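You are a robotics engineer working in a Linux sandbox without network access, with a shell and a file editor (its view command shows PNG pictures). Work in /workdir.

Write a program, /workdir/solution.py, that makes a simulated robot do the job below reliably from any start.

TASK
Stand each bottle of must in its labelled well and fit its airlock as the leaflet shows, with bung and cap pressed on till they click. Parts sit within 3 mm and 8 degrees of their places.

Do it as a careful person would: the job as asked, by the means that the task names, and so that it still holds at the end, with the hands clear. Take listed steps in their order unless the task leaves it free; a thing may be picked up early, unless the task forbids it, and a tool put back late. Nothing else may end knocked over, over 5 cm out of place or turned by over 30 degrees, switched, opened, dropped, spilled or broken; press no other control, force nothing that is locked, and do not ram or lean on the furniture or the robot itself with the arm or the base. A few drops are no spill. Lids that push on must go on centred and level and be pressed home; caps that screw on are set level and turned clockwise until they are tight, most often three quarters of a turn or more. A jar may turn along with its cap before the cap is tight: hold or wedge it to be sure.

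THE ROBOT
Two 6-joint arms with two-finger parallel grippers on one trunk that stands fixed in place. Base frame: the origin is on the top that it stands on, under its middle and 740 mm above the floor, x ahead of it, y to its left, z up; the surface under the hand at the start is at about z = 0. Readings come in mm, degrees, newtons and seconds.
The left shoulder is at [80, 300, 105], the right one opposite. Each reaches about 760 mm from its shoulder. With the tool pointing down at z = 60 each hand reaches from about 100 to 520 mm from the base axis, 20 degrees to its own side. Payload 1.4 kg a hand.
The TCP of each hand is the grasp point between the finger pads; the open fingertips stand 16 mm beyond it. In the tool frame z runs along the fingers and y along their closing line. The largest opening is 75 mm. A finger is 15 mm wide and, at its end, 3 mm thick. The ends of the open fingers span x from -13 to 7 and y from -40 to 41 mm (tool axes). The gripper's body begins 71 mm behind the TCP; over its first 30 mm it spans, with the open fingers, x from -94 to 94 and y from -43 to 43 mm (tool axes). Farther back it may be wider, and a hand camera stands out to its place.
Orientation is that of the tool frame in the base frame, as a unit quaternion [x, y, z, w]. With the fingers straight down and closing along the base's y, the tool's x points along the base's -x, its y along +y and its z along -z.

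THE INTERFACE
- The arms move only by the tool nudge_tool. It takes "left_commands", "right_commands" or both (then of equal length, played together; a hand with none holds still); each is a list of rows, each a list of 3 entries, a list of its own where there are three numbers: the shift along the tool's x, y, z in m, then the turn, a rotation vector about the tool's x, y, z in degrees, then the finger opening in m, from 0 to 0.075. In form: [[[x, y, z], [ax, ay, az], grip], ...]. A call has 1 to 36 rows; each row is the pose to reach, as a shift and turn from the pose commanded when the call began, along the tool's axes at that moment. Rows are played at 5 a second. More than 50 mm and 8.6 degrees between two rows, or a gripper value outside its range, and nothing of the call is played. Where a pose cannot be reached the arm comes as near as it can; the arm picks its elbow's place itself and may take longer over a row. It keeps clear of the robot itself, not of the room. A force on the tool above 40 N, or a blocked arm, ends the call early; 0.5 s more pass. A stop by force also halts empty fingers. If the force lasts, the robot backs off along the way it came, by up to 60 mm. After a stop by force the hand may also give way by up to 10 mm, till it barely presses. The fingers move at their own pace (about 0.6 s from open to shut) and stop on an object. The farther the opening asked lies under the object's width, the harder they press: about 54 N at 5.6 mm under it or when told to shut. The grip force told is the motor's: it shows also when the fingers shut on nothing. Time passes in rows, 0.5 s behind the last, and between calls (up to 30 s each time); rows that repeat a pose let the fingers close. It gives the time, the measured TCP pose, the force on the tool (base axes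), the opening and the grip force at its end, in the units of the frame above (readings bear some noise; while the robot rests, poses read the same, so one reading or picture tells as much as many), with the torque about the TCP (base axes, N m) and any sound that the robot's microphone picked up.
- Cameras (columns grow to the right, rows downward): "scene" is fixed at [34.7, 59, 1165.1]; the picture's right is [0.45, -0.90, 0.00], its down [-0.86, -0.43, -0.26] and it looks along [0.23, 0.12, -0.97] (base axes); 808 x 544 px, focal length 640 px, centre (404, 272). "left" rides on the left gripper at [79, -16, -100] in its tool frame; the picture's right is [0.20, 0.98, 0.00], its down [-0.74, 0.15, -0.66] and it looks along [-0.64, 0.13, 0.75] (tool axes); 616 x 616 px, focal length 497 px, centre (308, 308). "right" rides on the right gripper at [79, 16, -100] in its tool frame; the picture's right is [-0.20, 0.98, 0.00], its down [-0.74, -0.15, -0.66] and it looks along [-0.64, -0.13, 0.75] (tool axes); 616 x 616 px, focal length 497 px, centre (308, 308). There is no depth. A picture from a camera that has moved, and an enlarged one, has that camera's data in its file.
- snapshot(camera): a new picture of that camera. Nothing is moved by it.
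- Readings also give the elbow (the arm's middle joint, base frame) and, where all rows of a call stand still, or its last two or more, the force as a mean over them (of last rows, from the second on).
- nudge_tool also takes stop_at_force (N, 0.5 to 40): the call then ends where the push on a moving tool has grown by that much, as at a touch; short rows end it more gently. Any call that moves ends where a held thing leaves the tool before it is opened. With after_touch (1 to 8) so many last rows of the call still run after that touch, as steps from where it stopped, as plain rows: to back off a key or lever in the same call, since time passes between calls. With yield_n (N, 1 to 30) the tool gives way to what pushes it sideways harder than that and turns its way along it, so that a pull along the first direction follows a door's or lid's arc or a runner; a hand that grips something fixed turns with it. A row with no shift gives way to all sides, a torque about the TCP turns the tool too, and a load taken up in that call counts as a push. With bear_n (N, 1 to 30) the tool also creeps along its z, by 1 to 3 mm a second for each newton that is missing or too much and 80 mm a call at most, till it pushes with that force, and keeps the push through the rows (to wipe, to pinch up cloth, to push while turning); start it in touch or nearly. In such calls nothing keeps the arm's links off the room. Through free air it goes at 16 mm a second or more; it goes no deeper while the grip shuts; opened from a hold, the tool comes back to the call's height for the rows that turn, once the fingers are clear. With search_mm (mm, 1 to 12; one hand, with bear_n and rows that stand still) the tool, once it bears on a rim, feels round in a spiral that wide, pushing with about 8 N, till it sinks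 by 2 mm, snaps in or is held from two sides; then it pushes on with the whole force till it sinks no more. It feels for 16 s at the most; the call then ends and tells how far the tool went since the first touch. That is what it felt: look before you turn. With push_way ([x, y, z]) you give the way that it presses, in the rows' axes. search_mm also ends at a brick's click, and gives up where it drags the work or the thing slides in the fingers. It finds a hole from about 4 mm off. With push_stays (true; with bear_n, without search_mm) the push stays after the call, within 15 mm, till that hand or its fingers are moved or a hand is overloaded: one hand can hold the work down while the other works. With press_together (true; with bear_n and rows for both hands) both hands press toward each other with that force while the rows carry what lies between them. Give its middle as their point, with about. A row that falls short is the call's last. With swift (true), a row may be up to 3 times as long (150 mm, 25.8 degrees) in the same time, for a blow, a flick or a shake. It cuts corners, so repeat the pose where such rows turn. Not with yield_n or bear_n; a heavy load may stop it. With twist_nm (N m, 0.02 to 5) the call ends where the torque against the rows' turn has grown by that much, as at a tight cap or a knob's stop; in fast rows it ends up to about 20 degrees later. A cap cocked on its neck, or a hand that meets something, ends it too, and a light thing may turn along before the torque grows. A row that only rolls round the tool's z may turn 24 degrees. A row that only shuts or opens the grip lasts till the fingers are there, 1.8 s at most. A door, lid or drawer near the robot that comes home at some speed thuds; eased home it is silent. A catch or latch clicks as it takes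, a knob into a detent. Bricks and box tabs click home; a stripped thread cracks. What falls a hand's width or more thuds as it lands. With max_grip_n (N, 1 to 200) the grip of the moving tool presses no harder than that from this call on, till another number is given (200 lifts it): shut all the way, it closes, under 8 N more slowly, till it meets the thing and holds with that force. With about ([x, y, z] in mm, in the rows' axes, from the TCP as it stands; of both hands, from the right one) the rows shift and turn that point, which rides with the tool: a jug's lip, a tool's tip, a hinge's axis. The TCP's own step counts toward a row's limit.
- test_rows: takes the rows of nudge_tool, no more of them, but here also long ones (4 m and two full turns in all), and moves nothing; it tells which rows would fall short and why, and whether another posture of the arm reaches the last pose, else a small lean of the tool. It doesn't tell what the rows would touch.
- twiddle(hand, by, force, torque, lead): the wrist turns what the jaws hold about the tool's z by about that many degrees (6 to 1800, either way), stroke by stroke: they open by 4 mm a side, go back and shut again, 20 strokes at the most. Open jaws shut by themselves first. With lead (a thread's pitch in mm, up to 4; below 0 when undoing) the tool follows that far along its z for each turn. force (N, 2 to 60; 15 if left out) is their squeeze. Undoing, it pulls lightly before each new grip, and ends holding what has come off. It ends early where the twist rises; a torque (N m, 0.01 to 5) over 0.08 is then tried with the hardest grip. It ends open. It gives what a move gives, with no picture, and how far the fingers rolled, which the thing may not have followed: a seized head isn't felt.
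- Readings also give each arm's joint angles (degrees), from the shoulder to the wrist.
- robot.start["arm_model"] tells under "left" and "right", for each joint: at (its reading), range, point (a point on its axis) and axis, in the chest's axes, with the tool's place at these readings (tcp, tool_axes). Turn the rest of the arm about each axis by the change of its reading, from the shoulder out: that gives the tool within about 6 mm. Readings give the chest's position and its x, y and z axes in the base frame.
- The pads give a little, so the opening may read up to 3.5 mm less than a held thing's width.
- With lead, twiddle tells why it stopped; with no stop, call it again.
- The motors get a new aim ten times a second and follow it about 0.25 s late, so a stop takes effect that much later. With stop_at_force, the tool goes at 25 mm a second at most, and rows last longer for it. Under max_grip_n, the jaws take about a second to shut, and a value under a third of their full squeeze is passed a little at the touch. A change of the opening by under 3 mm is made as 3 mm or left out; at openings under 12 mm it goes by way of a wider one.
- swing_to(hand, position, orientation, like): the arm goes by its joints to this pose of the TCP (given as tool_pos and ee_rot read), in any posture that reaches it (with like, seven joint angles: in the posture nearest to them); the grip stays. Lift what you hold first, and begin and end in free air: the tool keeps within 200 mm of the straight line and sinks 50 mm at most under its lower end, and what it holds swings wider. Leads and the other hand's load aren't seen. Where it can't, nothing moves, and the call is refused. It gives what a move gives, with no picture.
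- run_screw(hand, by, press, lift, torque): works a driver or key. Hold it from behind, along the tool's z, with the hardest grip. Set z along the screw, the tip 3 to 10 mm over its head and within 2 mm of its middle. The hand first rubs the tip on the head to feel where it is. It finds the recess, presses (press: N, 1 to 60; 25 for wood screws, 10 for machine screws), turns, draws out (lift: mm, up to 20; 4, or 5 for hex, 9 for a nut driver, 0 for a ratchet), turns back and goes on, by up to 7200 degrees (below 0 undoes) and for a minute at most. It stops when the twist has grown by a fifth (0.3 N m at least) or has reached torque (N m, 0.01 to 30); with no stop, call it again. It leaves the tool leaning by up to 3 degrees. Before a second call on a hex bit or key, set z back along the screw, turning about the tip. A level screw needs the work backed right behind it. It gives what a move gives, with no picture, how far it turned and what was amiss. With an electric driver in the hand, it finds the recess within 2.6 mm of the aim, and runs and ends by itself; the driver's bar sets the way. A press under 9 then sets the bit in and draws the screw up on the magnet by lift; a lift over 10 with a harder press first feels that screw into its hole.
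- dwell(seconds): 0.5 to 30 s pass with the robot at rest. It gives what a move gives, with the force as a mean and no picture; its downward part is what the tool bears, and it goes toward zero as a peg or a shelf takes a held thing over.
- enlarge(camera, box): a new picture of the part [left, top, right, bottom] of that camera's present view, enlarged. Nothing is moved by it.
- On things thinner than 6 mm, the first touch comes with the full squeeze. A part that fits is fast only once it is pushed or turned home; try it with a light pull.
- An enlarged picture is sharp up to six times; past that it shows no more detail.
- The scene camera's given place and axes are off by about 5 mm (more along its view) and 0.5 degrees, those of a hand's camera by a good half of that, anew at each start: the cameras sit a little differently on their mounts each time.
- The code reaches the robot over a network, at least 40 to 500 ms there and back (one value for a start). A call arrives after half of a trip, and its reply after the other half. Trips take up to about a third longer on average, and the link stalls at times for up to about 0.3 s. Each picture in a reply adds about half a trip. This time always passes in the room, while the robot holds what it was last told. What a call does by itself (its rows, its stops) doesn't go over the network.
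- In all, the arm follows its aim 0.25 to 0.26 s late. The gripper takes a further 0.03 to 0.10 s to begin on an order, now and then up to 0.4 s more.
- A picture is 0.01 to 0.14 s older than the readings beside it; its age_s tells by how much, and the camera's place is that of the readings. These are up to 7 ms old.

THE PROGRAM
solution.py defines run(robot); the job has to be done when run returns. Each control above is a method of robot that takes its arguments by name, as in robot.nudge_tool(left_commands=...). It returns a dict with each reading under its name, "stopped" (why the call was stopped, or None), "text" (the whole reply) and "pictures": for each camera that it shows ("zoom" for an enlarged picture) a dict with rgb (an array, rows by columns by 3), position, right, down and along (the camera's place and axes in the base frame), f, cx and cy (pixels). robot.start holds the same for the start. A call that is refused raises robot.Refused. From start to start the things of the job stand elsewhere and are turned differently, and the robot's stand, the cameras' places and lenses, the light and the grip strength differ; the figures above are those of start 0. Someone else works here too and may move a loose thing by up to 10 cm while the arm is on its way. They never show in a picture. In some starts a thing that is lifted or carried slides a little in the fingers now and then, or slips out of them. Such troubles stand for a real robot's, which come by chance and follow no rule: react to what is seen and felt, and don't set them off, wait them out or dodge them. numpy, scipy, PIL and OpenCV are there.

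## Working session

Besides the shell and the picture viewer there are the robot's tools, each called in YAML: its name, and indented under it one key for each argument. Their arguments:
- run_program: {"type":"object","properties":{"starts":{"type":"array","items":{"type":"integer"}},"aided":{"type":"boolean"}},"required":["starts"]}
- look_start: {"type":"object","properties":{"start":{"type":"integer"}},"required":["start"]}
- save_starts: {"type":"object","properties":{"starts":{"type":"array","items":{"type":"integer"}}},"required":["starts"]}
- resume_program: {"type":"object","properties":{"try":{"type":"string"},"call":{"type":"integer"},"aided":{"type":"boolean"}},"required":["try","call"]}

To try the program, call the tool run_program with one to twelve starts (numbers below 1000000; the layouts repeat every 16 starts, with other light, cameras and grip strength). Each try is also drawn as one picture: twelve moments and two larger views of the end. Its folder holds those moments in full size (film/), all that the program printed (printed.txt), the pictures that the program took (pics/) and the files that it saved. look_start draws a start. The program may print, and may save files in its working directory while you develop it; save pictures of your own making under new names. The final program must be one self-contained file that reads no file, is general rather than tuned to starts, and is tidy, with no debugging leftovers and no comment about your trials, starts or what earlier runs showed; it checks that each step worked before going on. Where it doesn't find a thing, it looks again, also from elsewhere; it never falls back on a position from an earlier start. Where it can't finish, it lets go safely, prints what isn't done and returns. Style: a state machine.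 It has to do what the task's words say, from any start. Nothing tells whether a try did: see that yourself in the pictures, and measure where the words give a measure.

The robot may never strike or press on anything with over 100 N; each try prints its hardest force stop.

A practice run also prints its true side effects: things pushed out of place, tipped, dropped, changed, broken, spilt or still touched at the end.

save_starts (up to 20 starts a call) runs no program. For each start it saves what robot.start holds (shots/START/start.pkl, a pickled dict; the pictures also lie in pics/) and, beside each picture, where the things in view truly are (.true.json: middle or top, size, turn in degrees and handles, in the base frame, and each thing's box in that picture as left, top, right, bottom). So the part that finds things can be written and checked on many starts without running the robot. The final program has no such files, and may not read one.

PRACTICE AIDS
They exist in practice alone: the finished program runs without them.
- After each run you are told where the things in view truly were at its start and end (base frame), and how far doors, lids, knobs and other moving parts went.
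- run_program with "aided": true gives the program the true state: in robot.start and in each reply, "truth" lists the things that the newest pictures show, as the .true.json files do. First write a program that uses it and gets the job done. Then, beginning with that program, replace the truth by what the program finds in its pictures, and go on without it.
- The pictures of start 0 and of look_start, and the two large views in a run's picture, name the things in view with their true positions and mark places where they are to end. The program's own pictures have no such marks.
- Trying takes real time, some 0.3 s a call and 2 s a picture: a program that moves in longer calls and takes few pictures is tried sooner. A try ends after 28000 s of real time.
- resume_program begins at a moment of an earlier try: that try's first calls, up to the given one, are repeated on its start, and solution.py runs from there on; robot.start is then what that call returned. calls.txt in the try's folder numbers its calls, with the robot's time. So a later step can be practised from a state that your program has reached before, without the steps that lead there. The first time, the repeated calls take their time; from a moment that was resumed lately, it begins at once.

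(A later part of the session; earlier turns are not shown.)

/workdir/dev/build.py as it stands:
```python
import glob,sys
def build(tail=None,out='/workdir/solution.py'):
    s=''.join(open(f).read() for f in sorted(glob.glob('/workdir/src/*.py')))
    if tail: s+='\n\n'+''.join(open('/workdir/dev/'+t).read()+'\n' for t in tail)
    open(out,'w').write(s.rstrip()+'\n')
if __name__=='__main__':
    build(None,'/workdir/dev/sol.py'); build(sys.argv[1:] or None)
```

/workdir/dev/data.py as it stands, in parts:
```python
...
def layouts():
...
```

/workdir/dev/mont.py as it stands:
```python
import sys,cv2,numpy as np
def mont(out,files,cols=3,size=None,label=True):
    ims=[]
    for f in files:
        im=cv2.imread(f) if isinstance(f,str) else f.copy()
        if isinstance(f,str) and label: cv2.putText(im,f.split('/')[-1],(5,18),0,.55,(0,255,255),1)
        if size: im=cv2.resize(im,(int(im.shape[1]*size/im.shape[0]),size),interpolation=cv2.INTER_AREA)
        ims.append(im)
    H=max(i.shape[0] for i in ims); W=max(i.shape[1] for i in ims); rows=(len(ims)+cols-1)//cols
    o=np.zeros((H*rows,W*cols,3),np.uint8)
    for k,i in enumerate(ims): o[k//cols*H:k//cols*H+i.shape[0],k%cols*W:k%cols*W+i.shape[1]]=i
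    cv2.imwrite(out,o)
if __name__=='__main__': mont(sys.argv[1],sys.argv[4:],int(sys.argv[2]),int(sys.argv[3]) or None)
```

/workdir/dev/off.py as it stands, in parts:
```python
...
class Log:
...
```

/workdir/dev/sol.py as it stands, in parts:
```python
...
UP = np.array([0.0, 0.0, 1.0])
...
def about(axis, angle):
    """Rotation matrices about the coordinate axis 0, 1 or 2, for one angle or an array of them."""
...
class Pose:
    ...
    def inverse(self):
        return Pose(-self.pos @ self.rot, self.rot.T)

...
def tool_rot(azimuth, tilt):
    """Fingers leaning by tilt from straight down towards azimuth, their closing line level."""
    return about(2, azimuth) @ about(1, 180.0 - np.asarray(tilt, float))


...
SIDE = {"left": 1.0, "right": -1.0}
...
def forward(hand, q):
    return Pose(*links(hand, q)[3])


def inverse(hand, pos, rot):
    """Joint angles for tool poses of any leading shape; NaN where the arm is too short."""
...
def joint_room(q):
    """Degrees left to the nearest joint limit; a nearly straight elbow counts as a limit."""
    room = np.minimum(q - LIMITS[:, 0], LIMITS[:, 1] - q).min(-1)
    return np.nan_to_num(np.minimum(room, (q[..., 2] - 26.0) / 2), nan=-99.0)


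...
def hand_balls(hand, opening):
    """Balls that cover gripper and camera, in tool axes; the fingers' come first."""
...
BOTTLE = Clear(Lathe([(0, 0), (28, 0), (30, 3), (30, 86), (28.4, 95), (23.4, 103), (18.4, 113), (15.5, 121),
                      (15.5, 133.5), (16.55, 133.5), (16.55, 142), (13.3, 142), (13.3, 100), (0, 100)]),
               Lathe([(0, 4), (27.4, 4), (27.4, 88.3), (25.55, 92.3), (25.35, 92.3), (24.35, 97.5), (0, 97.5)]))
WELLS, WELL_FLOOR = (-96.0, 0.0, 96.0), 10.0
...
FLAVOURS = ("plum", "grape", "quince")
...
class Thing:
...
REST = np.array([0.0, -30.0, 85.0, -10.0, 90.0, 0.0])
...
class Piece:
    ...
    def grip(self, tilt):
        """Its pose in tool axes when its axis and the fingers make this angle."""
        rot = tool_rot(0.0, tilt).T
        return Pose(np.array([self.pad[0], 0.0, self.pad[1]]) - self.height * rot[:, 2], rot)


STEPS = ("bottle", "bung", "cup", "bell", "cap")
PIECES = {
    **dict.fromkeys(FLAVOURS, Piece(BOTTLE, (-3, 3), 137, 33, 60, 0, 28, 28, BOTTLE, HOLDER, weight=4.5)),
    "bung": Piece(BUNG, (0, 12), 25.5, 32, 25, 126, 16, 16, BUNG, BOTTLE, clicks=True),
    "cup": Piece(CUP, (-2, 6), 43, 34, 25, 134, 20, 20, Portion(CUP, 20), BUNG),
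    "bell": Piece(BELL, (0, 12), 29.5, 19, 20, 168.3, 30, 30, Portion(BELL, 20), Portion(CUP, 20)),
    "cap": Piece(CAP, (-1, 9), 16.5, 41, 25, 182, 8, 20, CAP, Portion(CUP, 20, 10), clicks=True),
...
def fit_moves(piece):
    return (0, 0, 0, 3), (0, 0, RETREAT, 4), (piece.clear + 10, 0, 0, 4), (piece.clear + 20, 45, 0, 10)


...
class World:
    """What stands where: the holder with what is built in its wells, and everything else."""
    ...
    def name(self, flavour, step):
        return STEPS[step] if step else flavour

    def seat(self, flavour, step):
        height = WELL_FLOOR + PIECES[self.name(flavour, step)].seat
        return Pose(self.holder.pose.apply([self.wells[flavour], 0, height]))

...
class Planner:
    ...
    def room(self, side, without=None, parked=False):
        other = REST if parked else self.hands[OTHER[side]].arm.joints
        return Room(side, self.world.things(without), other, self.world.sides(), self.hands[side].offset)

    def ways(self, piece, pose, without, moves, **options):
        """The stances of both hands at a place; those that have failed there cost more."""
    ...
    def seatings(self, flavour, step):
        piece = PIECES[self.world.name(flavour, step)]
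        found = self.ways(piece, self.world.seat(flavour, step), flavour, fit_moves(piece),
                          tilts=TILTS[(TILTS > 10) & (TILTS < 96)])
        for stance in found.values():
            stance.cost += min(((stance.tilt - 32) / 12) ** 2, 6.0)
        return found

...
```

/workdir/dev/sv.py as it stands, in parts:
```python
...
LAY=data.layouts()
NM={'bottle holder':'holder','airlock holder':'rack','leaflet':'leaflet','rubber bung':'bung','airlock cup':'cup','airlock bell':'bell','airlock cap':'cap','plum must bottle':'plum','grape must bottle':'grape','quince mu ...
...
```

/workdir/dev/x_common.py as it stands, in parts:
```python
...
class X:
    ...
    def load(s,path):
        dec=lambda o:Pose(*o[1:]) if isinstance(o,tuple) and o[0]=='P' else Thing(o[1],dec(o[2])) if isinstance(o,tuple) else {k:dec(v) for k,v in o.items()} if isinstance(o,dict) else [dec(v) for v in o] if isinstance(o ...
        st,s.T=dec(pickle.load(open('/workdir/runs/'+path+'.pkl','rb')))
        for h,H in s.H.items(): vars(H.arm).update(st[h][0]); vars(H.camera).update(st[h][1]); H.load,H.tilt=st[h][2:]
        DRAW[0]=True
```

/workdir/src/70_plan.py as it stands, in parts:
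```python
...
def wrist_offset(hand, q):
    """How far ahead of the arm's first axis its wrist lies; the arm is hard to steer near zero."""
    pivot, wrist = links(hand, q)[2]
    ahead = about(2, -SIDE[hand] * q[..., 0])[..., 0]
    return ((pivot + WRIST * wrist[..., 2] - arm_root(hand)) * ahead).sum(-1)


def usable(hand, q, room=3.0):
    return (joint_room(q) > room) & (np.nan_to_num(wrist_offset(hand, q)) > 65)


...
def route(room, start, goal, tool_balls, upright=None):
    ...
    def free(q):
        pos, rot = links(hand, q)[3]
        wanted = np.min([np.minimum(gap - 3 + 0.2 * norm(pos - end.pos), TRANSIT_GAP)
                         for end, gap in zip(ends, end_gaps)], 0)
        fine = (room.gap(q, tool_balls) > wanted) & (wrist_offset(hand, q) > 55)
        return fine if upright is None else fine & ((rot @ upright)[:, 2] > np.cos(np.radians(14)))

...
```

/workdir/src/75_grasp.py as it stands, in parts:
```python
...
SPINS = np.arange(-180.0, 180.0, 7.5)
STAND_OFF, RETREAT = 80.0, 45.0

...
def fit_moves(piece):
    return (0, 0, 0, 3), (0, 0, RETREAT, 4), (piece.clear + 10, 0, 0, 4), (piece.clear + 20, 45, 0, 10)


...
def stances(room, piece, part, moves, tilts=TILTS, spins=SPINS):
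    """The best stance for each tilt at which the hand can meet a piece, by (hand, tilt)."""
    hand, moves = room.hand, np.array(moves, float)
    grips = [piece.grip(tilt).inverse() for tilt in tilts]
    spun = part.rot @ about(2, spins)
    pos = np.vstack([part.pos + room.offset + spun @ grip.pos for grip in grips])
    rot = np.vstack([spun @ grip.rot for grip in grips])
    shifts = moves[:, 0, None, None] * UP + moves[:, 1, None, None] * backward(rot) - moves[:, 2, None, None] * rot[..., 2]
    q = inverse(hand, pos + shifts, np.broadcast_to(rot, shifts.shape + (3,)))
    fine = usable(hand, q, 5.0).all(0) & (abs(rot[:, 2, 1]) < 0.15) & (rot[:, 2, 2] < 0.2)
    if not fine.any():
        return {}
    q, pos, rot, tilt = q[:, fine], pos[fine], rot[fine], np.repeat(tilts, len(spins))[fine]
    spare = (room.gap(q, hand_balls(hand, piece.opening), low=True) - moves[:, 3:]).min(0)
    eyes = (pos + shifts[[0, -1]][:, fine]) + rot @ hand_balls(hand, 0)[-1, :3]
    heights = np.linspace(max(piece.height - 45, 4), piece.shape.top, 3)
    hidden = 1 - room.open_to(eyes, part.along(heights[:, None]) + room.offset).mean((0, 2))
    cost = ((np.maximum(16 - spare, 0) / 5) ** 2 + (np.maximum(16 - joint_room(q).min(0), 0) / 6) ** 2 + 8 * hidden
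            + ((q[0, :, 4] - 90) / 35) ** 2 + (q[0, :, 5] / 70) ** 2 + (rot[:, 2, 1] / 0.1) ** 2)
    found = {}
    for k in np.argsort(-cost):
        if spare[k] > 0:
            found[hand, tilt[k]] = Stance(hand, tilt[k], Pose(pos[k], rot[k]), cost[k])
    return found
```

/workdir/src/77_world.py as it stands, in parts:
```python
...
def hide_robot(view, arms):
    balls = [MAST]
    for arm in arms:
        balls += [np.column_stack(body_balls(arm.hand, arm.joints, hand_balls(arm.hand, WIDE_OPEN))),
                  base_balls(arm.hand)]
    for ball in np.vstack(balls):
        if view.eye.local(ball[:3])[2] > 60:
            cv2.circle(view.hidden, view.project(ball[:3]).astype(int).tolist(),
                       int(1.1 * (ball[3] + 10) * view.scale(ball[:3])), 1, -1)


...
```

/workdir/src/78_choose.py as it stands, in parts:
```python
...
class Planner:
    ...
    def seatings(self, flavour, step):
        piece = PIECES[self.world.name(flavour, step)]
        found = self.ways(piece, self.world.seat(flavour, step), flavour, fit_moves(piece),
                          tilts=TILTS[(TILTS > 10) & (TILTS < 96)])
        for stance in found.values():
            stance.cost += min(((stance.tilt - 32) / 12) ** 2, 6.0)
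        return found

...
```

View /workdir/v/a.png

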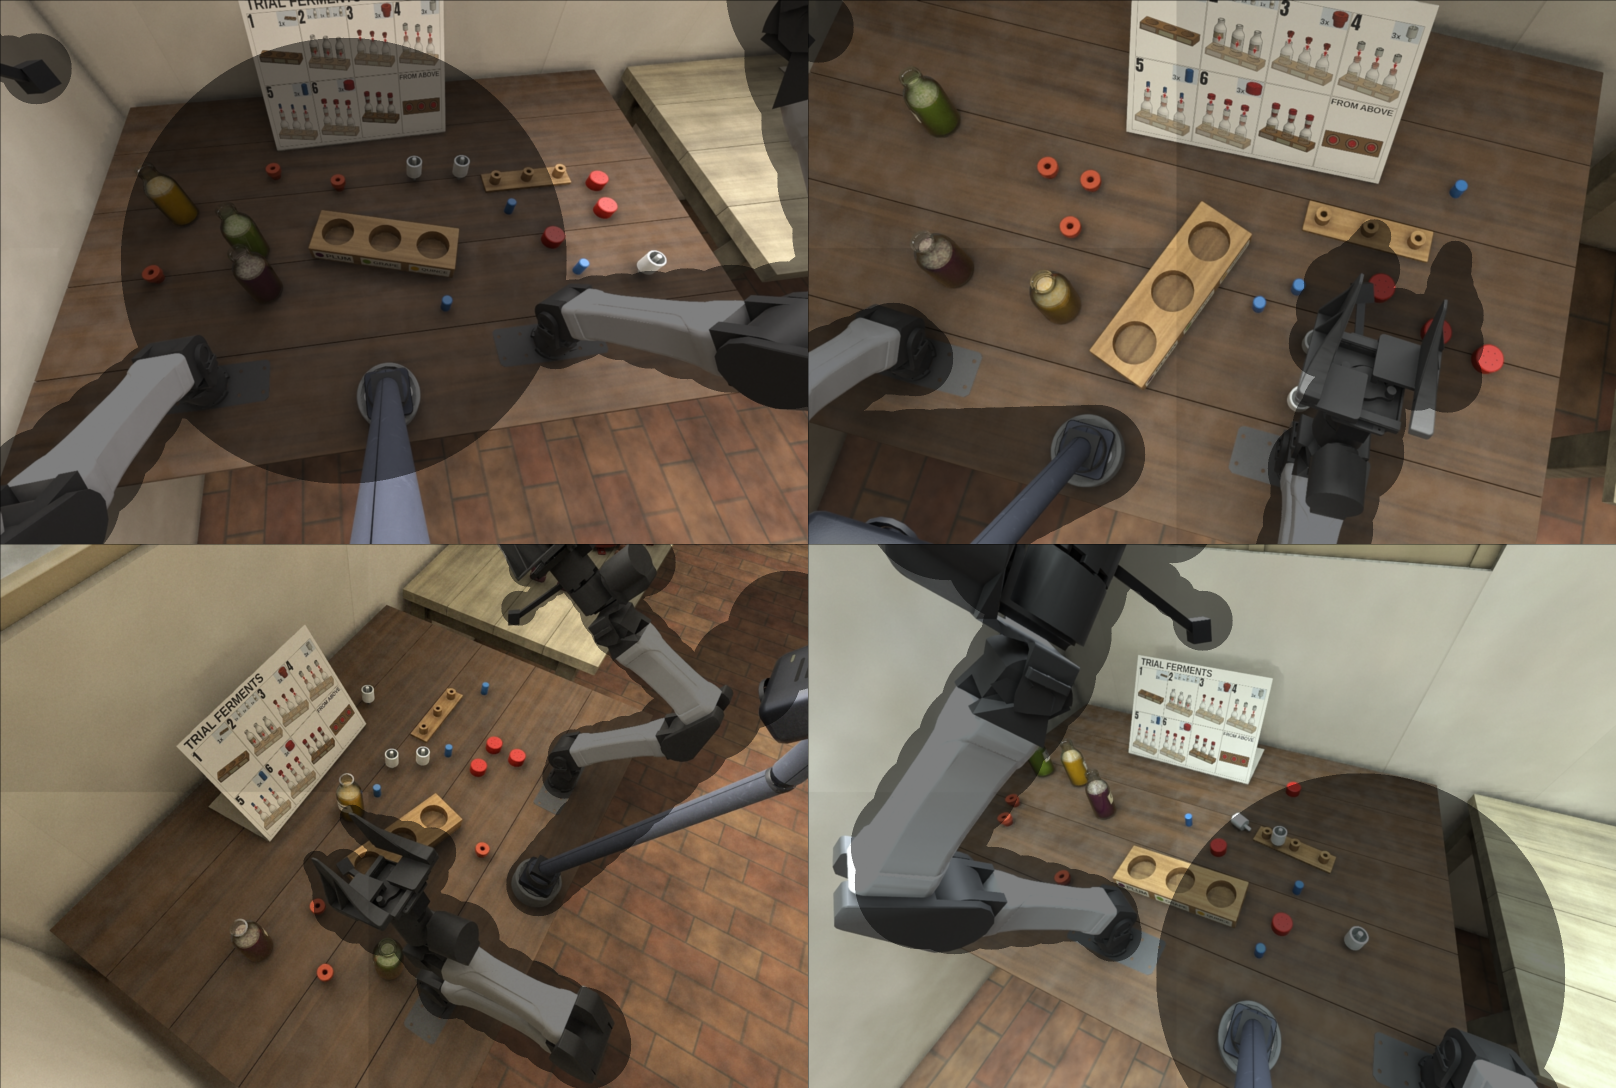

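```bash
cd /workdir; export OMP_NUM_THREADS=1 OPENBLAS_NUM_THREADS=1; sed -i 's/    balls = \[MAST\]/    balls = [MAST[:2]]/' src/77_world.py; python3 dev/build.py; (python3 dev/t7.py 4 5 6 > /tmp/a.txt 2>&1 &) ; python3 dev/t7.py 7 9 15 > /tmp/b.txt 2>&1; sleep 20; cat /tmp/a.txt /tmp/b.txt; python3 - <<'EOF'
import json
L=json.load(open('/workdir/dev/layouts.json'))
for k in ('15',):
    for u in L[k]: print(u['name'],u['centre'],u['yaw'],u['tilt'])
EOF
```

```text
L4 4.2s missing [] []
    qui:l35/0+0 gra:l35/0+0 plu:l35/0+0 bun:l35/0+0 bun:r35/0+0 bun:l35/0+0 cup:r35/0+0 cup:r35/0+0 cup:r35/0+0 bel:r35/0+0 bel:l35/0+0 bel:r35/1+0 cap:r35/0+0 cap:r35/0+0 cap:r35/0+0 8s
L5 1.3s missing ['cup', 'cap'] [] ?cup 0.32 [ 179 -446]
    plu:r56/1+4 gra:l35/0+0 qui:r35/0+0 bun:l35/0+0 bun:l35/0+0 bun:l35/0+0 cup:r28/0+0 cup:r28/0+0 cup~:r84/1+7 bel:r35/0+0 bel:r35/0+0 bel:r35/0+0 cap:r35/0+0 cap:r35/0+0 cap:r35/0+0 7s
L6 1.4s missing ['plum', 'quince'] []
    plu:l35/0+0 gra:l35/0+0 qui:r56/0+4 bun:l35/0+0 bun:l35/0+0 bun:l21/1+1 cup:l35/0+0 cup:l28/0+0 cup:r49/2+3 bel:l35/0+0 bel:l35/1+0 bel:r42/0+1 cap:l42/2+1 cap:l35/3+0 cap:l49/2+2 7s
L7 2.0s missing ['bung'] [] ?plum 0.18 [ 267 -474]
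    gra:l35/0+0 plu:l35/0+0 qui:l35/0+0 bun:l28/1+0 bun:l35/0+0 bun:l35/1+0 cup:l28/0+0 cup:r56/1+4 cup~:r56/13+4 bel:l42/0+1 bel:l49/0+2 bel:l42/3+1 cap:l42/0+1 cap:l35/0+0 cap:l35/0+0 8s
L9 2.3s missing ['bung', 'holder'] []
    qui:l35/0+0 gra:r70/0+6 plu:l35/0+0 bun:l35/0+0 bun:r35/0+0 bun:l28/0+0 cup:l35/1+0 cup:r35/0+0 cup:r42/0+1 bel:l42/0+1 bel:r35/0+1 bel:r35/0+0 cap:l35/0+0 cap:r35/2+0 cap:l42/3+1 7s
L15 2.2s missing ['grape', 'bung'] []
    plu:l70/0+0>[510, -180] plu:r70/0+6 gra:l70/0+0>[510, -180] gra:r42/0+1 qui:l35/0+0 bun:l35/0+2 bun:l28/0+0 STUCK bung [[206, 731]] cup~:r133/3+1>[327, -222]~ cup~:r84/2+6 cup:r49/1+2 cup:r35/0+0 bel:r49/0+4 bel:l42/0+1 STUCK bell [[393, 291]] cap:r49/2+3 cap:r35/0+1 STUCK cap [[620, 59]] 21s
bottle holder [216.0, 226.0, 19.0] -88.0 0
airlock cup [443.0, 157.0, 17.0] -26.0 90
airlock bell [400.0, 291.0, 17.0] -79.0 0
grape must bottle [427.0, 806.0, 71.0] 49.0 0
airlock cup [413.0, 53.0, 40.0] 142.0 0
airlock bell [143.0, 21.0, 17.0] 22.0 0
quince must bottle [434.0, 673.0, 71.0] 69.0 0
airlock cup [228.0, -146.0, 32.0] 157.0 0
airlock bell [308.0, -21.0, 17.0] 96.0 0
rubber bung [279.0, 781.0, 14.0] -99.0 0
airlock cap [214.0, -7.0, 12.0] -36.0 0
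rubber bung [217.0, 745.0, 14.0] 35.0 0
airlock cap [629.0, 56.0, 12.0] 133.0 0
rubber bung [129.0, 483.0, 14.0] 172.0 0
airlock cap [348.0, 186.0, 12.0] -120.0 0
airlock holder [421.0, 10.0, 15.0] -98.0 0
leaflet [703.0, 400.0, 133.0] -90.0 0
plum must bottle [352.0, 527.0, 71.0] 51.0 0
```

```bash
cd /workdir; export OMP_NUM_THREADS=1 OPENBLAS_NUM_THREADS=1; cat > dev/t9.py <<'EOF'
from off import *
import sv
from types import SimpleNamespace as NS
def world(k):
    W=World()
    for u in sv.LAY[str(k)]:
        n=sv.NM[u['name']]; c=np.array(u['centre']); th=Thing(n,Pose(c-[0,0,u['size'][2]/2],about(2,u['yaw'])))
        if n=='holder': W.holder=th
        elif n in('leaflet','rack'): W.others.append(th)
    W.wells=dict(zip(FLAVOURS,WELLS)); return W
if __name__=='__main__':
  for k in [int(a) for a in sys.argv[1:]]:
    W=world(k); P=Planner(W,{h:NS(offset=np.zeros(3),arm=NS(joints=REST)) for h in SIDE})
    for f in FLAVOURS:
        print('L',k,f,W.seat(f,0).pos)
        for step in range(5):
            W.built={g:step+(g!=f)*0 for g in FLAVOURS}; piece=PIECES[W.name(f,step)]
            s=P.ways(piece,W.seat(f,step),f,fit_moves(piece))
            print('   ',STEPS[step],' '.join('%s%d:%.0f'%(h[0],t,v.cost) for (h,t),v in sorted(s.items())))
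EOF
python3 dev/t9.py 15
```

```text
L 15 plum [212.65 321.94  10.  ]
    bottle r63:0 r70:0 r77:0 r84:0 r91:3
    bung r63:0 r70:0 r77:0 r84:5
    cup r63:1 r70:0 r77:0 r84:0 r91:4 r98:14
    bell r70:0 r77:3
    cap r63:3 r70:0 r77:7
L 15 grape [216. 226.  10.]
    bottle l28:2 l35:2 r42:0 r49:0 r56:0 r63:0 r70:0 r77:0 r84:0 r91:3
    bung l28:3 l35:3 r42:1 r49:0 r56:0 r63:0 r70:0 r77:0 r84:5
    cup r49:0 r56:0 r63:0 r70:0 r77:0 r84:0 r91:4
    bell r49:2 r56:0 r63:0 r70:0 r77:3
    cap r49:1 r56:0 r63:0 r70:0 r77:7
L 15 quince [219.35 130.06  10.  ]
    bottle l-42:6 l-35:6 l14:3 l21:1 l28:1 l35:1 l42:2 l49:2 l56:2 l63:2 l70:3 l77:4 l84:6 r-56:5 r-49:5 r-42:5 r-35:11 r21:3 r28:0 r35:0 r42:0 r49:0 r56:0 r63:0 r70:0 r77:0 r84:0 r91:0 r98:3
    bung l21:2 l28:0 l35:0 l42:0 l49:1 l56:1 l63:1 l70:3 l77:6 r-56:6 r-49:7 r28:0 r35:0 r42:0 r49:0 r56:0 r63:0 r70:0 r77:0 r84:0 r91:0 r98:1
    cup l28:1 l35:0 l42:0 l49:1 l56:1 l63:1 l70:2 l77:3 l84:11 r28:2 r35:0 r42:0 r49:0 r56:0 r63:0 r70:0 r77:0 r84:0 r91:0 r98:0
    bell l35:2 l42:1 l49:1 l56:1 l63:2 l70:2 l77:9 r35:2 r42:0 r49:0 r56:0 r63:0 r70:0 r77:0 r84:1 r91:1 r98:0
    cap l35:2 l42:0 l49:1 l56:1 l63:1 l70:2 l77:9 r35:0 r42:0 r49:0 r56:0 r63:0 r70:0 r77:0 r84:1 r91:1 r98:0
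```

```bash
cd /workdir; export OMP_NUM_THREADS=1 OPENBLAS_NUM_THREADS=1; python3 - <<'EOF'
p='/workdir/src/75_grasp.py'; s=open(p).read()
s=s.replace("""    return (0, 0, 0, 3), (0, 0, RETREAT, 4), (piece.clear + 10, 0, 0, 4), (piece.clear + 20, 45, 0, 10)
""","""    back = 45 if piece.shape is BOTTLE else 0
    return (0, 0, 0, 3), (0, 0, RETREAT, 4), (piece.clear + 5, 0, 0, 4), (piece.clear + 20, back, 0, 10)
""")
open(p,'w').write(s)
EOF
python3 dev/build.py; python3 dev/t9.py 15 | head -6; cat > dev/t10.py <<'EOF'
from t9 import *
for k in range(16):
    W=world(k); P=Planner(W,{h:NS(offset=np.zeros(3),arm=NS(joints=REST)) for h in SIDE}); out=[]
    for f in FLAVOURS:
        o=[str(W.seat(f,0).pos[:2].astype(int))]
        for step in range(5):
            W.built={g:step+(g!=f)*1 for g in FLAVOURS}; piece=PIECES[W.name(f,step)]
            s=P.seatings(f,step)
            b=min(s.values(),key=lambda v:v.cost,default=None)
            o.append('-' if b is None else '%s%d:%.0f'%(b.hand[0],b.tilt,b.cost))
        out.append(' '.join(o))
    print('L%d'%k,' | '.join(out))
EOF
python3 dev/t10.py
```

```text
L 15 plum [212.65 321.94  10.  ]
    bottle r56:3 r63:0 r70:0 r77:0 r84:0 r91:3
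    bung l28:3 l35:3 r63:0 r70:0 r77:0 r84:5
    cup l35:3 r63:2 r70:0 r77:0 r84:0 r91:4 r98:14
    bell r70:0 r77:3
    cap r70:0 r77:7
L0 [270 147] l35:0 l35:0 l35:0 l35:0 l35:0 | [294 241] l35:0 l35:0 l35:0 l35:0 l35:0 | [317 334] l35:0 l35:0 l35:0 l35:0 l35:0
L1 [304 182] l35:0 l35:0 l35:0 l35:0 l35:0 | [299  87] r35:0 r35:0 r35:0 l35:0 l35:0 | [293  -8] l35:0 l35:0 l35:0 l35:0 l35:0
L2 [273 232] l35:0 l35:0 l35:0 l35:1 l35:1 | [282 137] r35:0 l35:0 l35:0 l35:0 l35:0 | [290  41] l35:0 l35:0 l35:0 l35:0 l35:0
L3 [ 305 -109] r35:0 r35:0 r35:0 r35:0 r35:0 | [ 210 -116] l35:0 l35:0 l35:0 l42:1 l35:0 | [ 114 -122] l35:0 l35:0 l35:0 l35:0 l35:0
L4 [325  64] r35:0 r35:0 r35:0 l35:0 l35:0 | [297 -27] l35:0 l35:0 l35:0 l35:0 l35:0 | [ 268 -118] l35:0 l35:0 r35:0 r35:0 r35:0
L5 [165 -19] l35:0 l35:0 r35:0 r35:0 r35:0 | [256 -52] l35:0 r35:0 r35:0 r35:0 r35:0 | [346 -84] r35:0 r35:0 r35:0 r35:0 r35:0
L6 [343 281] l35:0 l35:0 l35:0 l35:0 l35:0 | [349 186] l35:0 l35:0 l35:0 l35:0 l35:0 | [354  90] r35:0 l35:0 l35:0 l35:0 l35:0
L7 [278 215] l35:0 l35:0 l35:0 l35:0 l35:0 | [374 202] l35:0 l35:0 l28:0 l35:0 l35:0 | [469 188] l35:0 l35:0 l35:0 l35:0 l35:0
L8 [159 -95] l35:0 l35:0 l35:0 l35:0 l35:0 | [168   0] l28:0 l35:0 l35:0 l35:0 l35:0 | [176  95] r35:0 r35:0 r35:0 r35:0 r35:0
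L9 [271 -14] r35:0 r35:0 r35:0 r35:0 r35:0 | [301  77] l35:0 l35:0 l35:0 l35:0 l35:0 | [330 168] l35:0 l35:0 l35:0 l35:0 l35:0
L10 [305 299] l35:0 l35:0 l35:0 l35:0 l35:0 | [307 204] l35:0 l35:0 l35:0 l35:0 l35:0 | [308 108] l35:0 l35:0 l35:0 l35:0 l35:0
L11 [325  96] l35:0 l35:0 l35:0 l35:0 l35:0 | [315   1] r35:0 r35:0 r35:0 r35:0 r35:0 | [304 -94] l35:0 l35:0 r35:0 r35:0 r35:0
L12 [287  71] l35:0 l35:0 l35:0 l35:0 l35:0 | [294 -24] l35:0 l35:0 l35:0 l35:0 l35:0 | [ 300 -119] l35:0 r35:0 r35:0 r35:0 r35:0
L13 [286 149] r35:0 l35:0 l35:0 l35:0 l35:0 | [295  54] l35:0 l35:0 l35:0 l35:0 l35:0 | [303 -41] r35:0 r35:0 r35:0 r35:0 r35:0
L14 [ 310 -104] r35:0 r35:0 r35:0 r35:0 r35:0 | [ 310 -200] r35:0 r35:0 r35:0 r35:0 r35:0 | [ 310 -296] r35:0 r35:0 r35:0 r35:0 r35:0
L15 [212 321] r63:6 l35:3 l35:3 r70:6 r70:9 | [216 226] r42:1 l35:0 l35:1 r56:4 l35:3 | [219 130] r35:0 r35:0 r35:0 l35:0 l35:0
```

```bash
cd /workdir; export OMP_NUM_THREADS=1 OPENBLAS_NUM_THREADS=1; python3 - <<'EOF'
p='/workdir/src/70_plan.py'; s=open(p).read()
s=s.replace("(np.nan_to_num(wrist_offset(hand, q)) > 65)","(np.nan_to_num(wrist_offset(hand, q)) > 48)").replace("(wrist_offset(hand, q) > 55)","(wrist_offset(hand, q) > 40)")
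open(p,'w').write(s)
p='/workdir/src/75_grasp.py'; s=open(p).read()
s=s.replace("fine = usable(hand, q, 5.0).all(0)","fine = usable(hand, q, 4.0).all(0)")
s=s.replace("""            + ((q[0, :, 4] - 90) / 35) ** 2""","""            + (np.maximum(90 - wrist_offset(hand, q).min(0), 0) / 25) ** 2 + ((q[0, :, 4] - 90) / 35) ** 2""")
s=s.replace(""" + (q[0, :, 5] / 70) ** 2 + (rot""","""
            + (q[0, :, 5] / 70) ** 2 + (rot""")
open(p,'w').write(s)
p='/workdir/src/78_choose.py'; s=open(p).read()
s=s.replace("stance.cost += min(((stance.tilt - 32) / 12) ** 2, 6.0)","stance.cost += min(((stance.tilt - 32) / 12) ** 2, 25.0 if piece.clicks else 6.0)")
open(p,'w').write(s)
EOF
python3 dev/build.py; python3 dev/t9.py 15 | head -6; python3 dev/t10.py | tail -1; python3 dev/t7.py 15 0 3
```

```text
L 15 plum [212.65 321.94  10.  ]
    bottle l28:6 l35:6 r56:3 r63:0 r70:0 r77:0 r84:0 r91:3
    bung l28:3 l35:2 l42:7 r63:0 r70:0 r77:0 r84:5
    cup l35:4 r63:2 r70:0 r77:0 r84:0 r91:4 r98:14
    bell r70:0 r77:3
    cap r70:0 r77:7
L15 [212 321] l28:6 l35:3 l35:4 r70:6 r70:13 | [216 226] r42:1 l35:1 l35:1 l42:4 l42:3 | [219 130] r35:0 r35:0 r35:0 l35:0 l35:0
L0 2.7s missing ['plum', 'bell', 'cap'] []
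    plu:r35/0+0 gra:l35/0+0 qui:l35/0+0 bun:l35/0+0 bun:l28/1+0 bun:l28/1+0 cup:l35/0+0 cup:l42/0+1 cup~:r112/1+0>[127, -54]~ cup~:l77/3+7 bel:l35/1+0 bel:l42/0+1 bel:l56/3+4 cap:l35/0+0 cap:r42/0+1 cap:r7/0+0>[250, -11] cap:l35/0+0 12s
L3 1.7s missing ['bung'] []
    gra:r35/0+0 plu:r35/0+0 qui:r35/0+0 bun:l35/0+0 bun:l35/0+0 bun:r7/3+0>[130, -22] bun:l28/0+0 cup:r35/0+0 cup:r35/0+0 cup:r35/0+1 bel:r35/0+0 bel:r42/0+2 bel:r35/0+0 cap:r35/0+0 cap:r35/0+0 cap:r35/0+6 11s
L15 3.2s missing ['grape', 'bung'] []
    plu:l28/0+6 gra:l70/0+0>[510, -180] gra:r42/0+1 qui:l35/0+0 bun:l35/0+3 bun:l35/1+1 bun:l35/0+0 cup:l35/0+4 cup:r49/2+2 cup~:r133/0+0>[287, -222]~ cup~:r91/0+6 bel:l35/0+4 bel:l35/1+0 STUCK bell [[140, 21]] cap:l35/2+3 cap:r42/0+1 STUCK cap [[620, 59]] 20s
```

```bash
cd /workdir; ls runs/014_start12 runs/014_start12/pics | head -60; cat runs/016_start12/dev.txt | cut -c1-260 | head -90
```

```text
runs/014_start12:
calls.txt
dev.txt
film
film.png
fit
log.pkl
pics
printed.txt
solution.py

runs/014_start12/pics:
000_left.json
000_left.png
000_right.json
000_right.png
000_scene.json
000_scene.png
001_left.json
001_left.png
004_left.json
004_left.png
007_right.json
007_right.png
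010_right.json
010_right.png
015_right.json
015_right.png
016_zoom.json
016_zoom.png
018_right.json
018_right.png
019_zoom.json
019_zoom.png
022_right.json
022_right.png
023_zoom.json
023_zoom.png
[1] tint [143.76 113.1   88.25]
[4] calib True [-0.18 -0.56  1.85]
[6] tint [139.86 113.16  89.91]
[9] calib True [-0.89  0.46 -1.08]
[12] standoff pos [355.13 385.46  -0.34] lean [ 0.92 -1.83] sup 0.75 sight 0.69
[14] d30 pos [354.13 384.2   -0.27] lean [ 1.05 -1.75] sup 0.75 sight 0.71
[14]   err in tool [ 3.22 -2.65 31.78] ang 0.739038411380665
[16] d0 pos [354.54 383.48   0.09] lean [ 0.77 -1.88] sup 0.74 sight 0.75
[16]   err in tool [ 0.47 -1.94 -0.74] ang 0.2879044660491221
[18] d0 pos [354.58 383.76   0.19] lean [ 0.83 -1.83] sup 0.73 sight 0.75
[18]   err in tool [-0.16  0.96 -0.38] ang 0.215583262426458
[20] shut 32.5 58.1
[21] shut pos [354.44 383.45   0.26] lean [ 0.98 -1.96] sup 0.71 sight 0.68
[21]   held [-3.19  0.01  2.54] [-28.56  -0.17 -49.67] nominal [-3.  0.  3.] [-28.65   0.   -49.62]
[22] lift [-0.3 -0.3 47.7] [-0.6 -0.2 -5. ]
[23] lifted pos [353.24 382.84  48.  ] lean [ 1.24 -1.91] sup 0.72 sight 0.68
[23]   held [-2.94 -0.09  2.34] [-28.59  -0.18 -49.65] 32.5 [([354.0, 377.0, 118.0], 0)]
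[25]   in tool [ 65.82   0.35 121.62] 0.7064896755162242
[25] holder pos [298.01 -26.32   1.11] lean [-0.74 -0.78] sup 1.00 sight 0.31
[25]   bottle in holder [-77.11 -55.6  143.98] foot [-75.48 -56.02  73.  ] truth [-76.08 -55.83 144.  ]
[27]   in tool [ 65.88   0.34 121.58] 0.7522123893805309
[27] holder pos [299.08 -26.18   0.93] lean [-0.85 -0.8 ] sup 1.00 sight 0.24
[27]   bottle in holder [-33.32 -26.76 125.29] foot [-33.1  -26.92  54.29] truth [-31.95 -26.84 125.  ]
[29]   in tool [ 65.95   0.36 121.55] 0.7625368731563422
[29] holder pos [299.39 -25.86   0.9 ] lean [-1.01 -0.86] sup 0.97 sight 0.17
[29]   bottle in holder [ -1.76  -1.   122.74] foot [-2.12 -1.3  51.74] truth [ -0.07  -1.   122.  ]
[31]   in tool [ 65.83   0.34 121.53] 0.7625368731563422
[31] holder pos [299.68 -26.1    1.09] lean [-1.21 -0.79] sup 1.00 sight 0.21
[31]   bottle in holder [  1.46  -1.17 113.79] foot [ 1.35 -1.68 42.8 ] truth [  2.92  -1.21 112.  ]
[31] SAVED over
[32] down [-0.14 -0.01 11.15] truth [ 2.   -0.14 91.  ] [([294.0, -26.0, 91.0], 1)] [ 0.6 -1.9 -2.8]
[33] down [-1.34 -1.15  0.69] truth [-0.14 -2.   81.  ] [([292.0, -24.0, 81.0], 0)] [-0.3  0.4 -3.1]
[37] [([292.0, -24.0, 81.0], 0)]
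[37] SAVED placed
[39] standoff pos [268.03 273.52   0.91] lean [ 0.23 -1.96] sup 0.85 sight 1.00
[41] d30 pos [267.03 272.23   1.43] lean [ 0.12 -1.83] sup 0.90 sight 1.00
[41]   err in tool [-1.33 -3.64 26.97] ang 0.9985586930381911
[43] d0 pos [266.76 272.72   1.22] lean [ 0.11 -1.86] sup 0.89 sight 1.00
[43]   err in tool [ 1.23 -0.08  0.45] ang 0.3351363640518397
[45] shut 22.2 58.0
[46] shut pos [268.03 269.96   1.47] lean [-0.89  1.06] sup 0.46 sight 0.78
[46]   held [ 1.44 -1.58 12.81] [-32.52   3.07 -47.07] nominal [ 0.  0. 12.] [-32.86   0.   -46.93]
[47] lift [ 0.7 -0.8 53.4] [ 0.9  0.5 -1.4]
[48] lifted pos [270.13 268.49  54.89] lean [-2.71  3.81] sup 0.47 sight 0.75
[48]   held [ 1.15 -1.05 13.27] [-32.3    5.6  -46.99] 22.2 [([268.0, 270.0, 68.0], 2)]
[50] servo rel [-4.33 -1.14 48.65] ang [5.74 5.01] sup 0.46 0.83 held [ 8.37 -1.8  22.77] [-32.22   6.08] target [295.66 -24.94 137.47] [-1.03 -1.05]
[52] servo rel [-3.9  -0.5  32.02] ang [ 0.54 -0.05] sup 0.46 0.77 held [ 8.19 -1.75 23.08] [-32.32   5.87] target [295.66 -25.46 137.77] [-1.32 -1.43]
[54] servo rel [-1.87 -0.59 22.36] ang [-0.15 -1.04] sup 0.47 0.76 held [ 8.3  -1.84 22.91] [-32.47   5.63] target [295.27 -25.25 138.19] [-1.03 -1.21]
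[56] servo rel [-1.86 -0.94 17.97] ang [-0.59 -0.65] sup 0.50 0.72 held [ 7.97 -1.77 23.37] [-32.42   4.98] target [295.65 -24.92 137.88] [-1.03 -1.2 ]
[56] SAVED bung_over
[58] 0 F [-0.41  0.75  0.27] rel [ 0.57 -1.58  1.96] dq [ 0.2  -0.07 -0.16 -0.23  0.29  0.02] [([292.0, -24.0, 152.0], 5)] [([292.0, -24.0, 81.0], 0)]
[59] 4 F [0.28 0.05 2.59] rel [-0.09 -0.72  1.13] dq [ 0.14 -0.1  -0.04 -0.1   0.16  0.07] [([292.0, -24.0, 152.0], 5)] [([292.0, -24.0, 81.0], 0)]
[60] 8 F [ 0.19 -0.26  5.63] rel [-0.54 -0.26  0.2 ] dq [ 0.09 -0.05  0.03 -0.01 -0.   -0.02] [([292.0, -24.0, 152.0], 5)] [([292.0, -24.0, 81.0], 0)]
[61] 12 F [ 0.38 -0.8  10.54] rel [-1.78  0.44 -1.63] dq [ 0.18 -0.09  0.37 -0.03  0.05  0.14] [([292.0, -24.0, 151.0], 5)] [([292.0, -24.0, 81.0], 0)]
[62] 16 F [ 0.1  -0.89 15.98] rel [-2.47  1.41 -2.38] dq [ 0.14  0.03  0.25  0.36 -0.05  0.11] [([292.0, -24.0, 151.0], 5)] [([292.0, -24.0, 81.0], 0)]
[63] 20 F [ 0.55 -1.11 19.27] rel [-3.6   2.73 -5.13] dq [ 0.13 -0.03  0.78  0.26 -0.11  0.19] [([292.0, -24.0, 151.0], 4)] [([292.0, -24.0, 81.0], 0)]
[64] 24 F [ 0.45 -0.95 21.58] rel [-4.13  2.86 -9.4 ] dq [-0.02  0.6   0.73  0.47 -0.43  0.31] [([292.0, -24.0, 151.0], 4)] [([292.0, -24.0, 81.0], 0)]
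[65] 28 F [ 0.92 -1.38 23.82] rel [ -4.58   3.6  -10.33] dq [-0.09  0.59  0.88  0.52 -0.57  0.29] [([292.0, -24.0, 151.0], 4)] [([292.0, -24.0, 81.0], 0)]
[66]    text: None ['heard: snap']
[66] 32 F [ 1.37 -1.12 27.04] rel [ -5.65   3.66 -12.55] dq [-0.07  0.75  1.05  0.53 -0.67  0.59] [([292.0, -24.0, 150.0], 0)] [([292.0, -24.0, 81.0], 0)]
[67] 36 F [ 0.92 -0.97 30.13] rel [ -5.38   4.58 -13.6 ] dq [-0.2   0.88  1.05  0.68 -0.74  0.54] [([292.0, -24.0, 150.0], 0)] [([292.0, -24.0, 81.0], 0)]
[68] 15 F [ 0.55 -1.22 15.06] rel [-2.5   1.69 -4.25] dq [-0.16  0.55 -0.18  0.86 -0.46  0.61] [([292.0, -24.0, 150.0], 0)] [([292.0, -24.0, 81.0], 0)]
[69] 0 F [-0.46  0.15  2.18] rel [-0.14 -0.82 -1.14] dq [-0.19  0.39 -0.32  0.22 -0.39  0.44] [([292.0, -24.0, 150.0], 1)] [([292.0, -24.0, 81.0], 0)]
[72] [([292.0, -24.0, 150.0], 0)]
[73] SAVED bung
```

```bash
cd /workdir; export OMP_NUM_THREADS=1 OPENBLAS_NUM_THREADS=1; cat > dev/t11.py <<'EOF'
from t9 import *
W=world(15); P=Planner(W,{h:NS(offset=np.zeros(3),arm=NS(joints=REST)) for h in SIDE})
f='plum'
for step in (3,4):
  W.built={g:step for g in FLAVOURS}; piece=PIECES[W.name(f,step)]; room=P.room('left',f,True)
  for tilt in (14,21,28,35,42,49):
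   for az in (8,30,-20):
    rot=tool_rot(az,tilt); g=piece.grip(tilt); tool=Pose(W.seat(f,step).pos-rot@g.pos,rot); o=[]
    for up,back,ret,gap in fit_moves(piece):
        q=inverse('left',tool.pos+up*UP-ret*tool.axis,rot); o.append('%5.0f %4.0f %4.0f |'%(joint_room(q),wrist_offset('left',q),room.gap(q,hand_balls('left',piece.opening),True)))
    print(STEPS[step],tilt,az,*o,q)
EOF
python3 dev/t11.py
```

```text
bell 14 8    -2  154   40 |   -12  143   34 |    -9  154   39 |   -13  154   35 | [ -8.18 -17.97  83.2  100.77  89.96  -0.17]
bell 14 30    -3  154   43 |   -13  144   49 |   -10  154   43 |   -14  154   43 | [ -8.12 -17.7   82.96 101.72  95.17  21.29]
bell 14 -20    -3  154   49 |   -14  144   45 |   -11  154   47 |   -14  154   44 | [ -8.25 -17.52  82.8  102.34  83.42 -27.54]
bell 21 8     3  131   43 |    -7  115   42 |    -4  131   45 |    -8  131   44 | [ -8.21 -24.05  87.55  95.5   89.92  -0.2 ]
bell 21 30     1  133   49 |    -9  119   57 |    -6  133   49 |    -9  133   49 | [ -4.54 -23.2   86.92  97.17  98.86  23.97]
bell 21 -20     0  135   52 |   -11  121   56 |    -7  135   55 |   -10  135   54 | [-12.77 -22.66  86.51  98.26  78.82 -31.  ]
bell 28 8     7  109   44 |    -3   88   43 |     1  109   51 |    -2  109   51 | [ -8.25 -30.31  92.22  90.1   89.88  -0.22]
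bell 28 30     5  114   48 |    -6   96   61 |    -2  114   55 |    -5  114   55 | [  0.23 -28.66  91.12  92.86 103.67  27.23]
bell 28 -20     3  117   53 |    -9  101   37 |    -4  117   54 |    -7  117   54 | [-18.63 -27.6   90.43  94.62  72.96 -35.21]
bell 35 8    12   88   43 |     2   62   47 |     6   88   54 |     3   88   57 | [ -8.31 -36.73  97.15  84.58  89.82  -0.26]
bell 35 30     8   96   44 |    -5   77   57 |     2   96   62 |    -1   96   62 | [  6.67 -33.88  95.44  89.12 110.03  31.38]
bell 35 -20     5  101   38 |    -9   85   15 |    -1  101   38 |    -4  101   38 | [-26.23 -32.12  94.39  91.89  65.53 -40.53]
bell 42 8    17   68   40 |     7   38   44 |    11   68   56 |     9   68   60 | [ -8.41 -43.29 102.3   78.99  89.73  -0.3 ]
bell 42 30    10   81   41 |    -9   63   13 |     4   81   61 |     1   81   63 | [ 15.35 -38.57  99.69  86.56 118.43  36.95]
bell 42 -20     6   88   22 |   -14   75  -10 |    -0   88   22 |    -3   88   22 | [-35.85 -35.85  98.21  90.83  56.37 -47.61]
bell 49 8    21   49   36 |    11   15   42 |    17   49   54 |    15   49   62 | [ -8.57 -49.99 107.64  73.35  89.57  -0.37]
bell 49 30    10   69   22 |   -21   57  -22 |     4   69   27 |     2   69   29 | [ 26.78 -42.2  103.58  86.39 129.15  45.05]
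bell 49 -20     4   79    3 |   -25   73  -30 |    -2   79    3 |    -5   79    3 | [-47.4  -38.22 101.64  92.73  45.83 -57.6 ]
cap 14 8    -1  154   40 |   -12  143   34 |    -7  154   41 |   -10  154   38 | [ -8.18 -19.73  87.76  97.97  89.96  -0.17]
cap 14 30    -2  154   34 |   -13  144   39 |    -8  154   34 |   -11  154   34 | [ -8.09 -19.46  87.53  98.91  95.18  21.32]
cap 14 -20    -3  154   40 |   -13  144   46 |    -8  154   49 |   -12  154   47 | [ -8.3  -19.28  87.37  99.53  83.41 -27.58]
cap 21 8     3  132   39 |    -7  115   41 |    -2  132   45 |    -5  132   46 | [ -8.21 -25.78  91.93  92.85  89.92  -0.2 ]
cap 21 30     2  133   40 |    -9  119   48 |    -3  133   40 |    -6  133   40 | [ -4.56 -24.93  91.33  94.49  98.85  23.94]
cap 21 -20     1  135   42 |   -10  121   52 |    -4  135   51 |    -8  135   55 | [-12.73 -24.38  90.93  95.55  78.83 -30.97]
cap 28 8     8  110   39 |    -2   89   43 |     3  110   49 |     0  110   51 | [ -8.25 -32.    96.42  87.59  89.88  -0.22]
cap 28 30     5  114   40 |    -6   97   52 |     1  114   46 |    -2  114   46 | [  0.1  -30.35  95.36  90.28 103.62  27.11]
cap 28 -20     4  117   43 |    -8  101   38 |    -1  117   51 |    -4  117   54 | [-18.47 -29.3   94.69  92.    73.02 -35.05]
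cap 35 8    13   89   38 |     2   63   46 |     8   89   49 |     6   89   55 | [ -8.31 -38.39 101.16  82.23  89.82  -0.25]
cap 35 30     9   97   37 |    -5   77   49 |     4   97   52 |     1   97   52 | [  6.35 -35.55  99.52  86.61 109.87  31.08]
cap 35 -20     6  101   39 |    -8   86   15 |     2  101   39 |    -1  101   39 | [-25.86 -33.81  98.51  89.3   65.69 -40.17]
cap 42 8    17   69   37 |     7   39   44 |    14   69   49 |    11   69   57 | [ -8.4  -44.92 106.12  76.8   89.73  -0.3 ]
cap 42 30    11   81   33 |    -8   64   14 |     7   81   50 |     4   81   59 | [ 14.72 -40.26 103.64  84.01 118.09  36.35]
cap 42 -20     7   89   23 |   -13   76   -9 |     3   89   23 |    -0   89   23 | [-35.18 -37.56 102.22  88.13  56.68 -46.89]
cap 49 8    22   50   35 |    12   16   41 |    19   50   49 |    17   50   56 | [ -8.55 -51.6  111.26  71.33  89.58  -0.36]
cap 49 30    11   69   25 |   -20   58  -21 |     7   69   28 |     4   69   30 | [ 25.66 -43.98 107.46  83.55 128.55  43.85]
cap 49 -20     5   80    5 |   -24   73  -29 |     1   80    5 |    -2   80    5 | [-46.33 -40.02 105.58  89.65  46.27 -56.25]
```

```bash
cd /workdir; export OMP_NUM_THREADS=1 OPENBLAS_NUM_THREADS=1; python3 - <<'EOF'
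p='/workdir/src/75_grasp.py'; s=open(p).read()
s=s.replace("fine = usable(hand, q, 4.0).all(0)","fine = usable(hand, q, 1.5).all(0)").replace("STAND_OFF, RETREAT = 80.0, 45.0","STAND_OFF, RETREAT = 80.0, 38.0")
open(p,'w').write(s)
EOF
python3 dev/build.py; python3 dev/t10.py | tail -1; cat > /tmp/k.py <<'EOF'
import sys; sys.path.insert(0,'/workdir/dev')
from off import *
L=Log('016')
r=L.L[66][2]; print({k:v for k,v in r.items() if k not in('pictures','truth')})
print(L.start['arm_model']['left'])
print(forward('left',REST).pos, forward('left',REST).axis)
L=Log('014')
for n in L.L: print(n,L.L[n][0],{k:v for k,v in L.L[n][1].items() if 'commands' not in k})
EOF
python3 /tmp/k.py; cat runs/014_start12/dev.txt | cut -c1-200
```

```text
L15 [212 321] l28:5 l35:2 l35:3 l35:5 l35:5 | [216 226] r42:1 l35:0 l35:1 l42:3 l35:2 | [219 130] r35:0 r35:0 r35:0 l35:0 l35:0
{'stopped': None, 'text': "time_s: 107.3\nleft_tool_pos: [286.5, -17.6, 163.4]\nleft_ee_rot: [0.439, 0.854, -0.078, 0.268]\nleft_contact_force: [1.7, -1.8, 28.2]\nleft_mean force: [1.37, -1.12, 27.04]\nleft_moment: [-0.29, 0.17, -0.07]\nleft_opening: 30.1\nleft_grasp_force: 58.6\nleft_joint angles: [57.6, 6.7, 0.0, 91.9, 49.8, 97.6, 1.1]\nleft_elbow: [87.0, 257.1, 367.0]\nright_tool_pos: [316.7, -302.2, 660.5]\nright_ee_rot: [0.001, 0.386, -0.006, 0.923]\nright_contact_force: [-0.4, 0.0, 0.4]\nright_mean force: [0.22, 0.1, 0.05]\nright_moment: [-0.01, 0.07, 0.01]\nright_opening: 75.0\nright_grasp_force: 0.0\nright_joint angles: [-0.5, -30.0, 0.0, 85.2, -9.8, 90.0, -0.2]\nright_elbow: [-52.0, -298.9, 334.0]\nleft joints allow a turn about the tool's z of: [120.0, -120.0]\nchest position: [-0.1, 0.1, 105.0]\nchest axes: [[1.0, 0.0, 0.0003], [0.0, 1.0, 0.0], [-0.0003, 0.0, 1.0]]\nheard: snap", 'time_s': 107.3, 'left_tool_pos':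 [286.5, -17.6, 163.4], 'left_ee_rot': [0.439, 0.854, -0.078, 0.268], 'left_contact_force': [1.7, -1.8, 28.2], 'left_mean force': [1.37, -1.12, 27.04], 'left_moment': [-0.29, 0.17, -0.07], 'left_opening': 30.1, 'left_grasp_force': 58.6, 'left_joint angles': [57.6, 6.7, 0.0, 91.9, 49.8, 97.6, 1.1], 'left_elbow': [87.0, 257.1, 367.0], 'right_tool_pos': [316.7, -302.2, 660.5], 'right_ee_rot': [0.001, 0.386, -0.006, 0.923], 'right_contact_force': [-0.4, 0.0, 0.4], 'right_mean force': [0.22, 0.1, 0.05], 'right_moment': [-0.01, 0.07, 0.01], 'right_opening': 75.0, 'right_grasp_force': 0.0, 'right_joint angles': [-0.5, -30.0, 0.0, 85.2, -9.8, 90.0, -0.2], 'right_elbow': [-52.0, -298.9, 334.0], "left joints allow a turn about the tool's z of": [120.0, -120.0], 'chest position': [-0.1, 0.1, 105.0], 'chest axes': [[1.0, 0.0, 0.0003], [0.0, 1.0, 0.0], [-0.0003, 0.0, 1.0]], 'heard': 'snap'}
{'at': [0.55, 24.78, 0.0, 75.85, 79.57, 89.41, 0.75], 'range': [[-148.0, 173.0], [-88.0, 118.0], [0.0, 0.0], [2.0, 175.0], [-88.0, 88.0], [2.0, 178.0], [-118.0, 118.0]], 'point': [[60.0, 300.0, -40.9], [80.0, 299.8, 0.0], [80.0, 299.8, 0.0], [190.7, 298.7, 239.7], [442.5, 296.3, 253.5], [481.7, 295.9, 179.4], [442.1, 295.9, 144.2]], 'axis': [[0.0, 0.0, -1.0], [0.0097, 1.0, 0.0], [0.0, 0.0, 0.0], [0.0097, 1.0, 0.0], [0.0097, 1.0, 0.0], [0.9999, -0.0097, -0.0035], [0.0036, 0.0103, 0.9999]], 'slides': [False, False, False, False, False, False, False], 'tcp': [397.7, 294.4, 13.4], 'tool_axes': [[-1.0, -0.0034, 0.0036], [-0.0034, 0.9999, -0.0103], [-0.0036, -0.0103, -0.9999]]}
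[315.31 300.   662.11] [0.71 0.   0.71]
1 snapshot {'camera': 'left'}
2 nudge_tool {}
3 nudge_tool {}
4 snapshot {'camera': 'left'}
5 nudge_tool {}
6 snapshot {'camera': 'right'}
7 nudge_tool {}
8 nudge_tool {}
9 snapshot {'camera': 'right'}
10 nudge_tool {}
11 nudge_tool {}
12 snapshot {'camera': 'right'}
13 enlarge {'camera': 'right', 'box': [160, 0, 412, 252]}
14 nudge_tool {}
15 snapshot {'camera': 'right'}
16 enlarge {'camera': 'right', 'box': [236, 74, 432, 270]}
17 nudge_tool {}
18 snapshot {'camera': 'right'}
19 enlarge {'camera': 'right', 'box': [199, 45, 432, 278]}
[1] tint [143.76 113.1   88.25]
[4] calib True [-0.18 -0.56  1.85]
[6] tint [139.85 113.15  89.92]
[9] calib True [-0.89  0.46 -1.08]
[10] [49.72 21.07 72.9  76.04 89.95 -0.28]
[12] holder pos [290.56 -27.08  -4.16] lean [1.76 0.19] sup 0.46 sight 0.59 score 0.00
[13] holder pos [290.61 -27.02  -4.22] lean [1.76 0.19] sup 0.32 sight 0.27 score 0.00
[13] [ 49.54 -15.82 117.9   52.92  89.81  -0.41]
[15] holder pos [284.7  -24.88  -6.43] lean [0.27 1.51] sup 0.28 sight 0.87 score 0.00
[16] holder pos [284.76 -25.11  -6.39] lean [0.27 1.52] sup 0.14 sight 0.40 score 0.00
[16] [ 37.12  -1.36 103.89  67.56  88.64  -7.77]
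[18] holder pos [283.57 -26.98  -3.27] lean [2.57 0.9 ] sup 0.44 sight 0.62 score 0.00
[19] holder pos [283.3  -27.13  -3.23] lean [2.56 0.91] sup 0.32 sight 0.32 score 0.00
```

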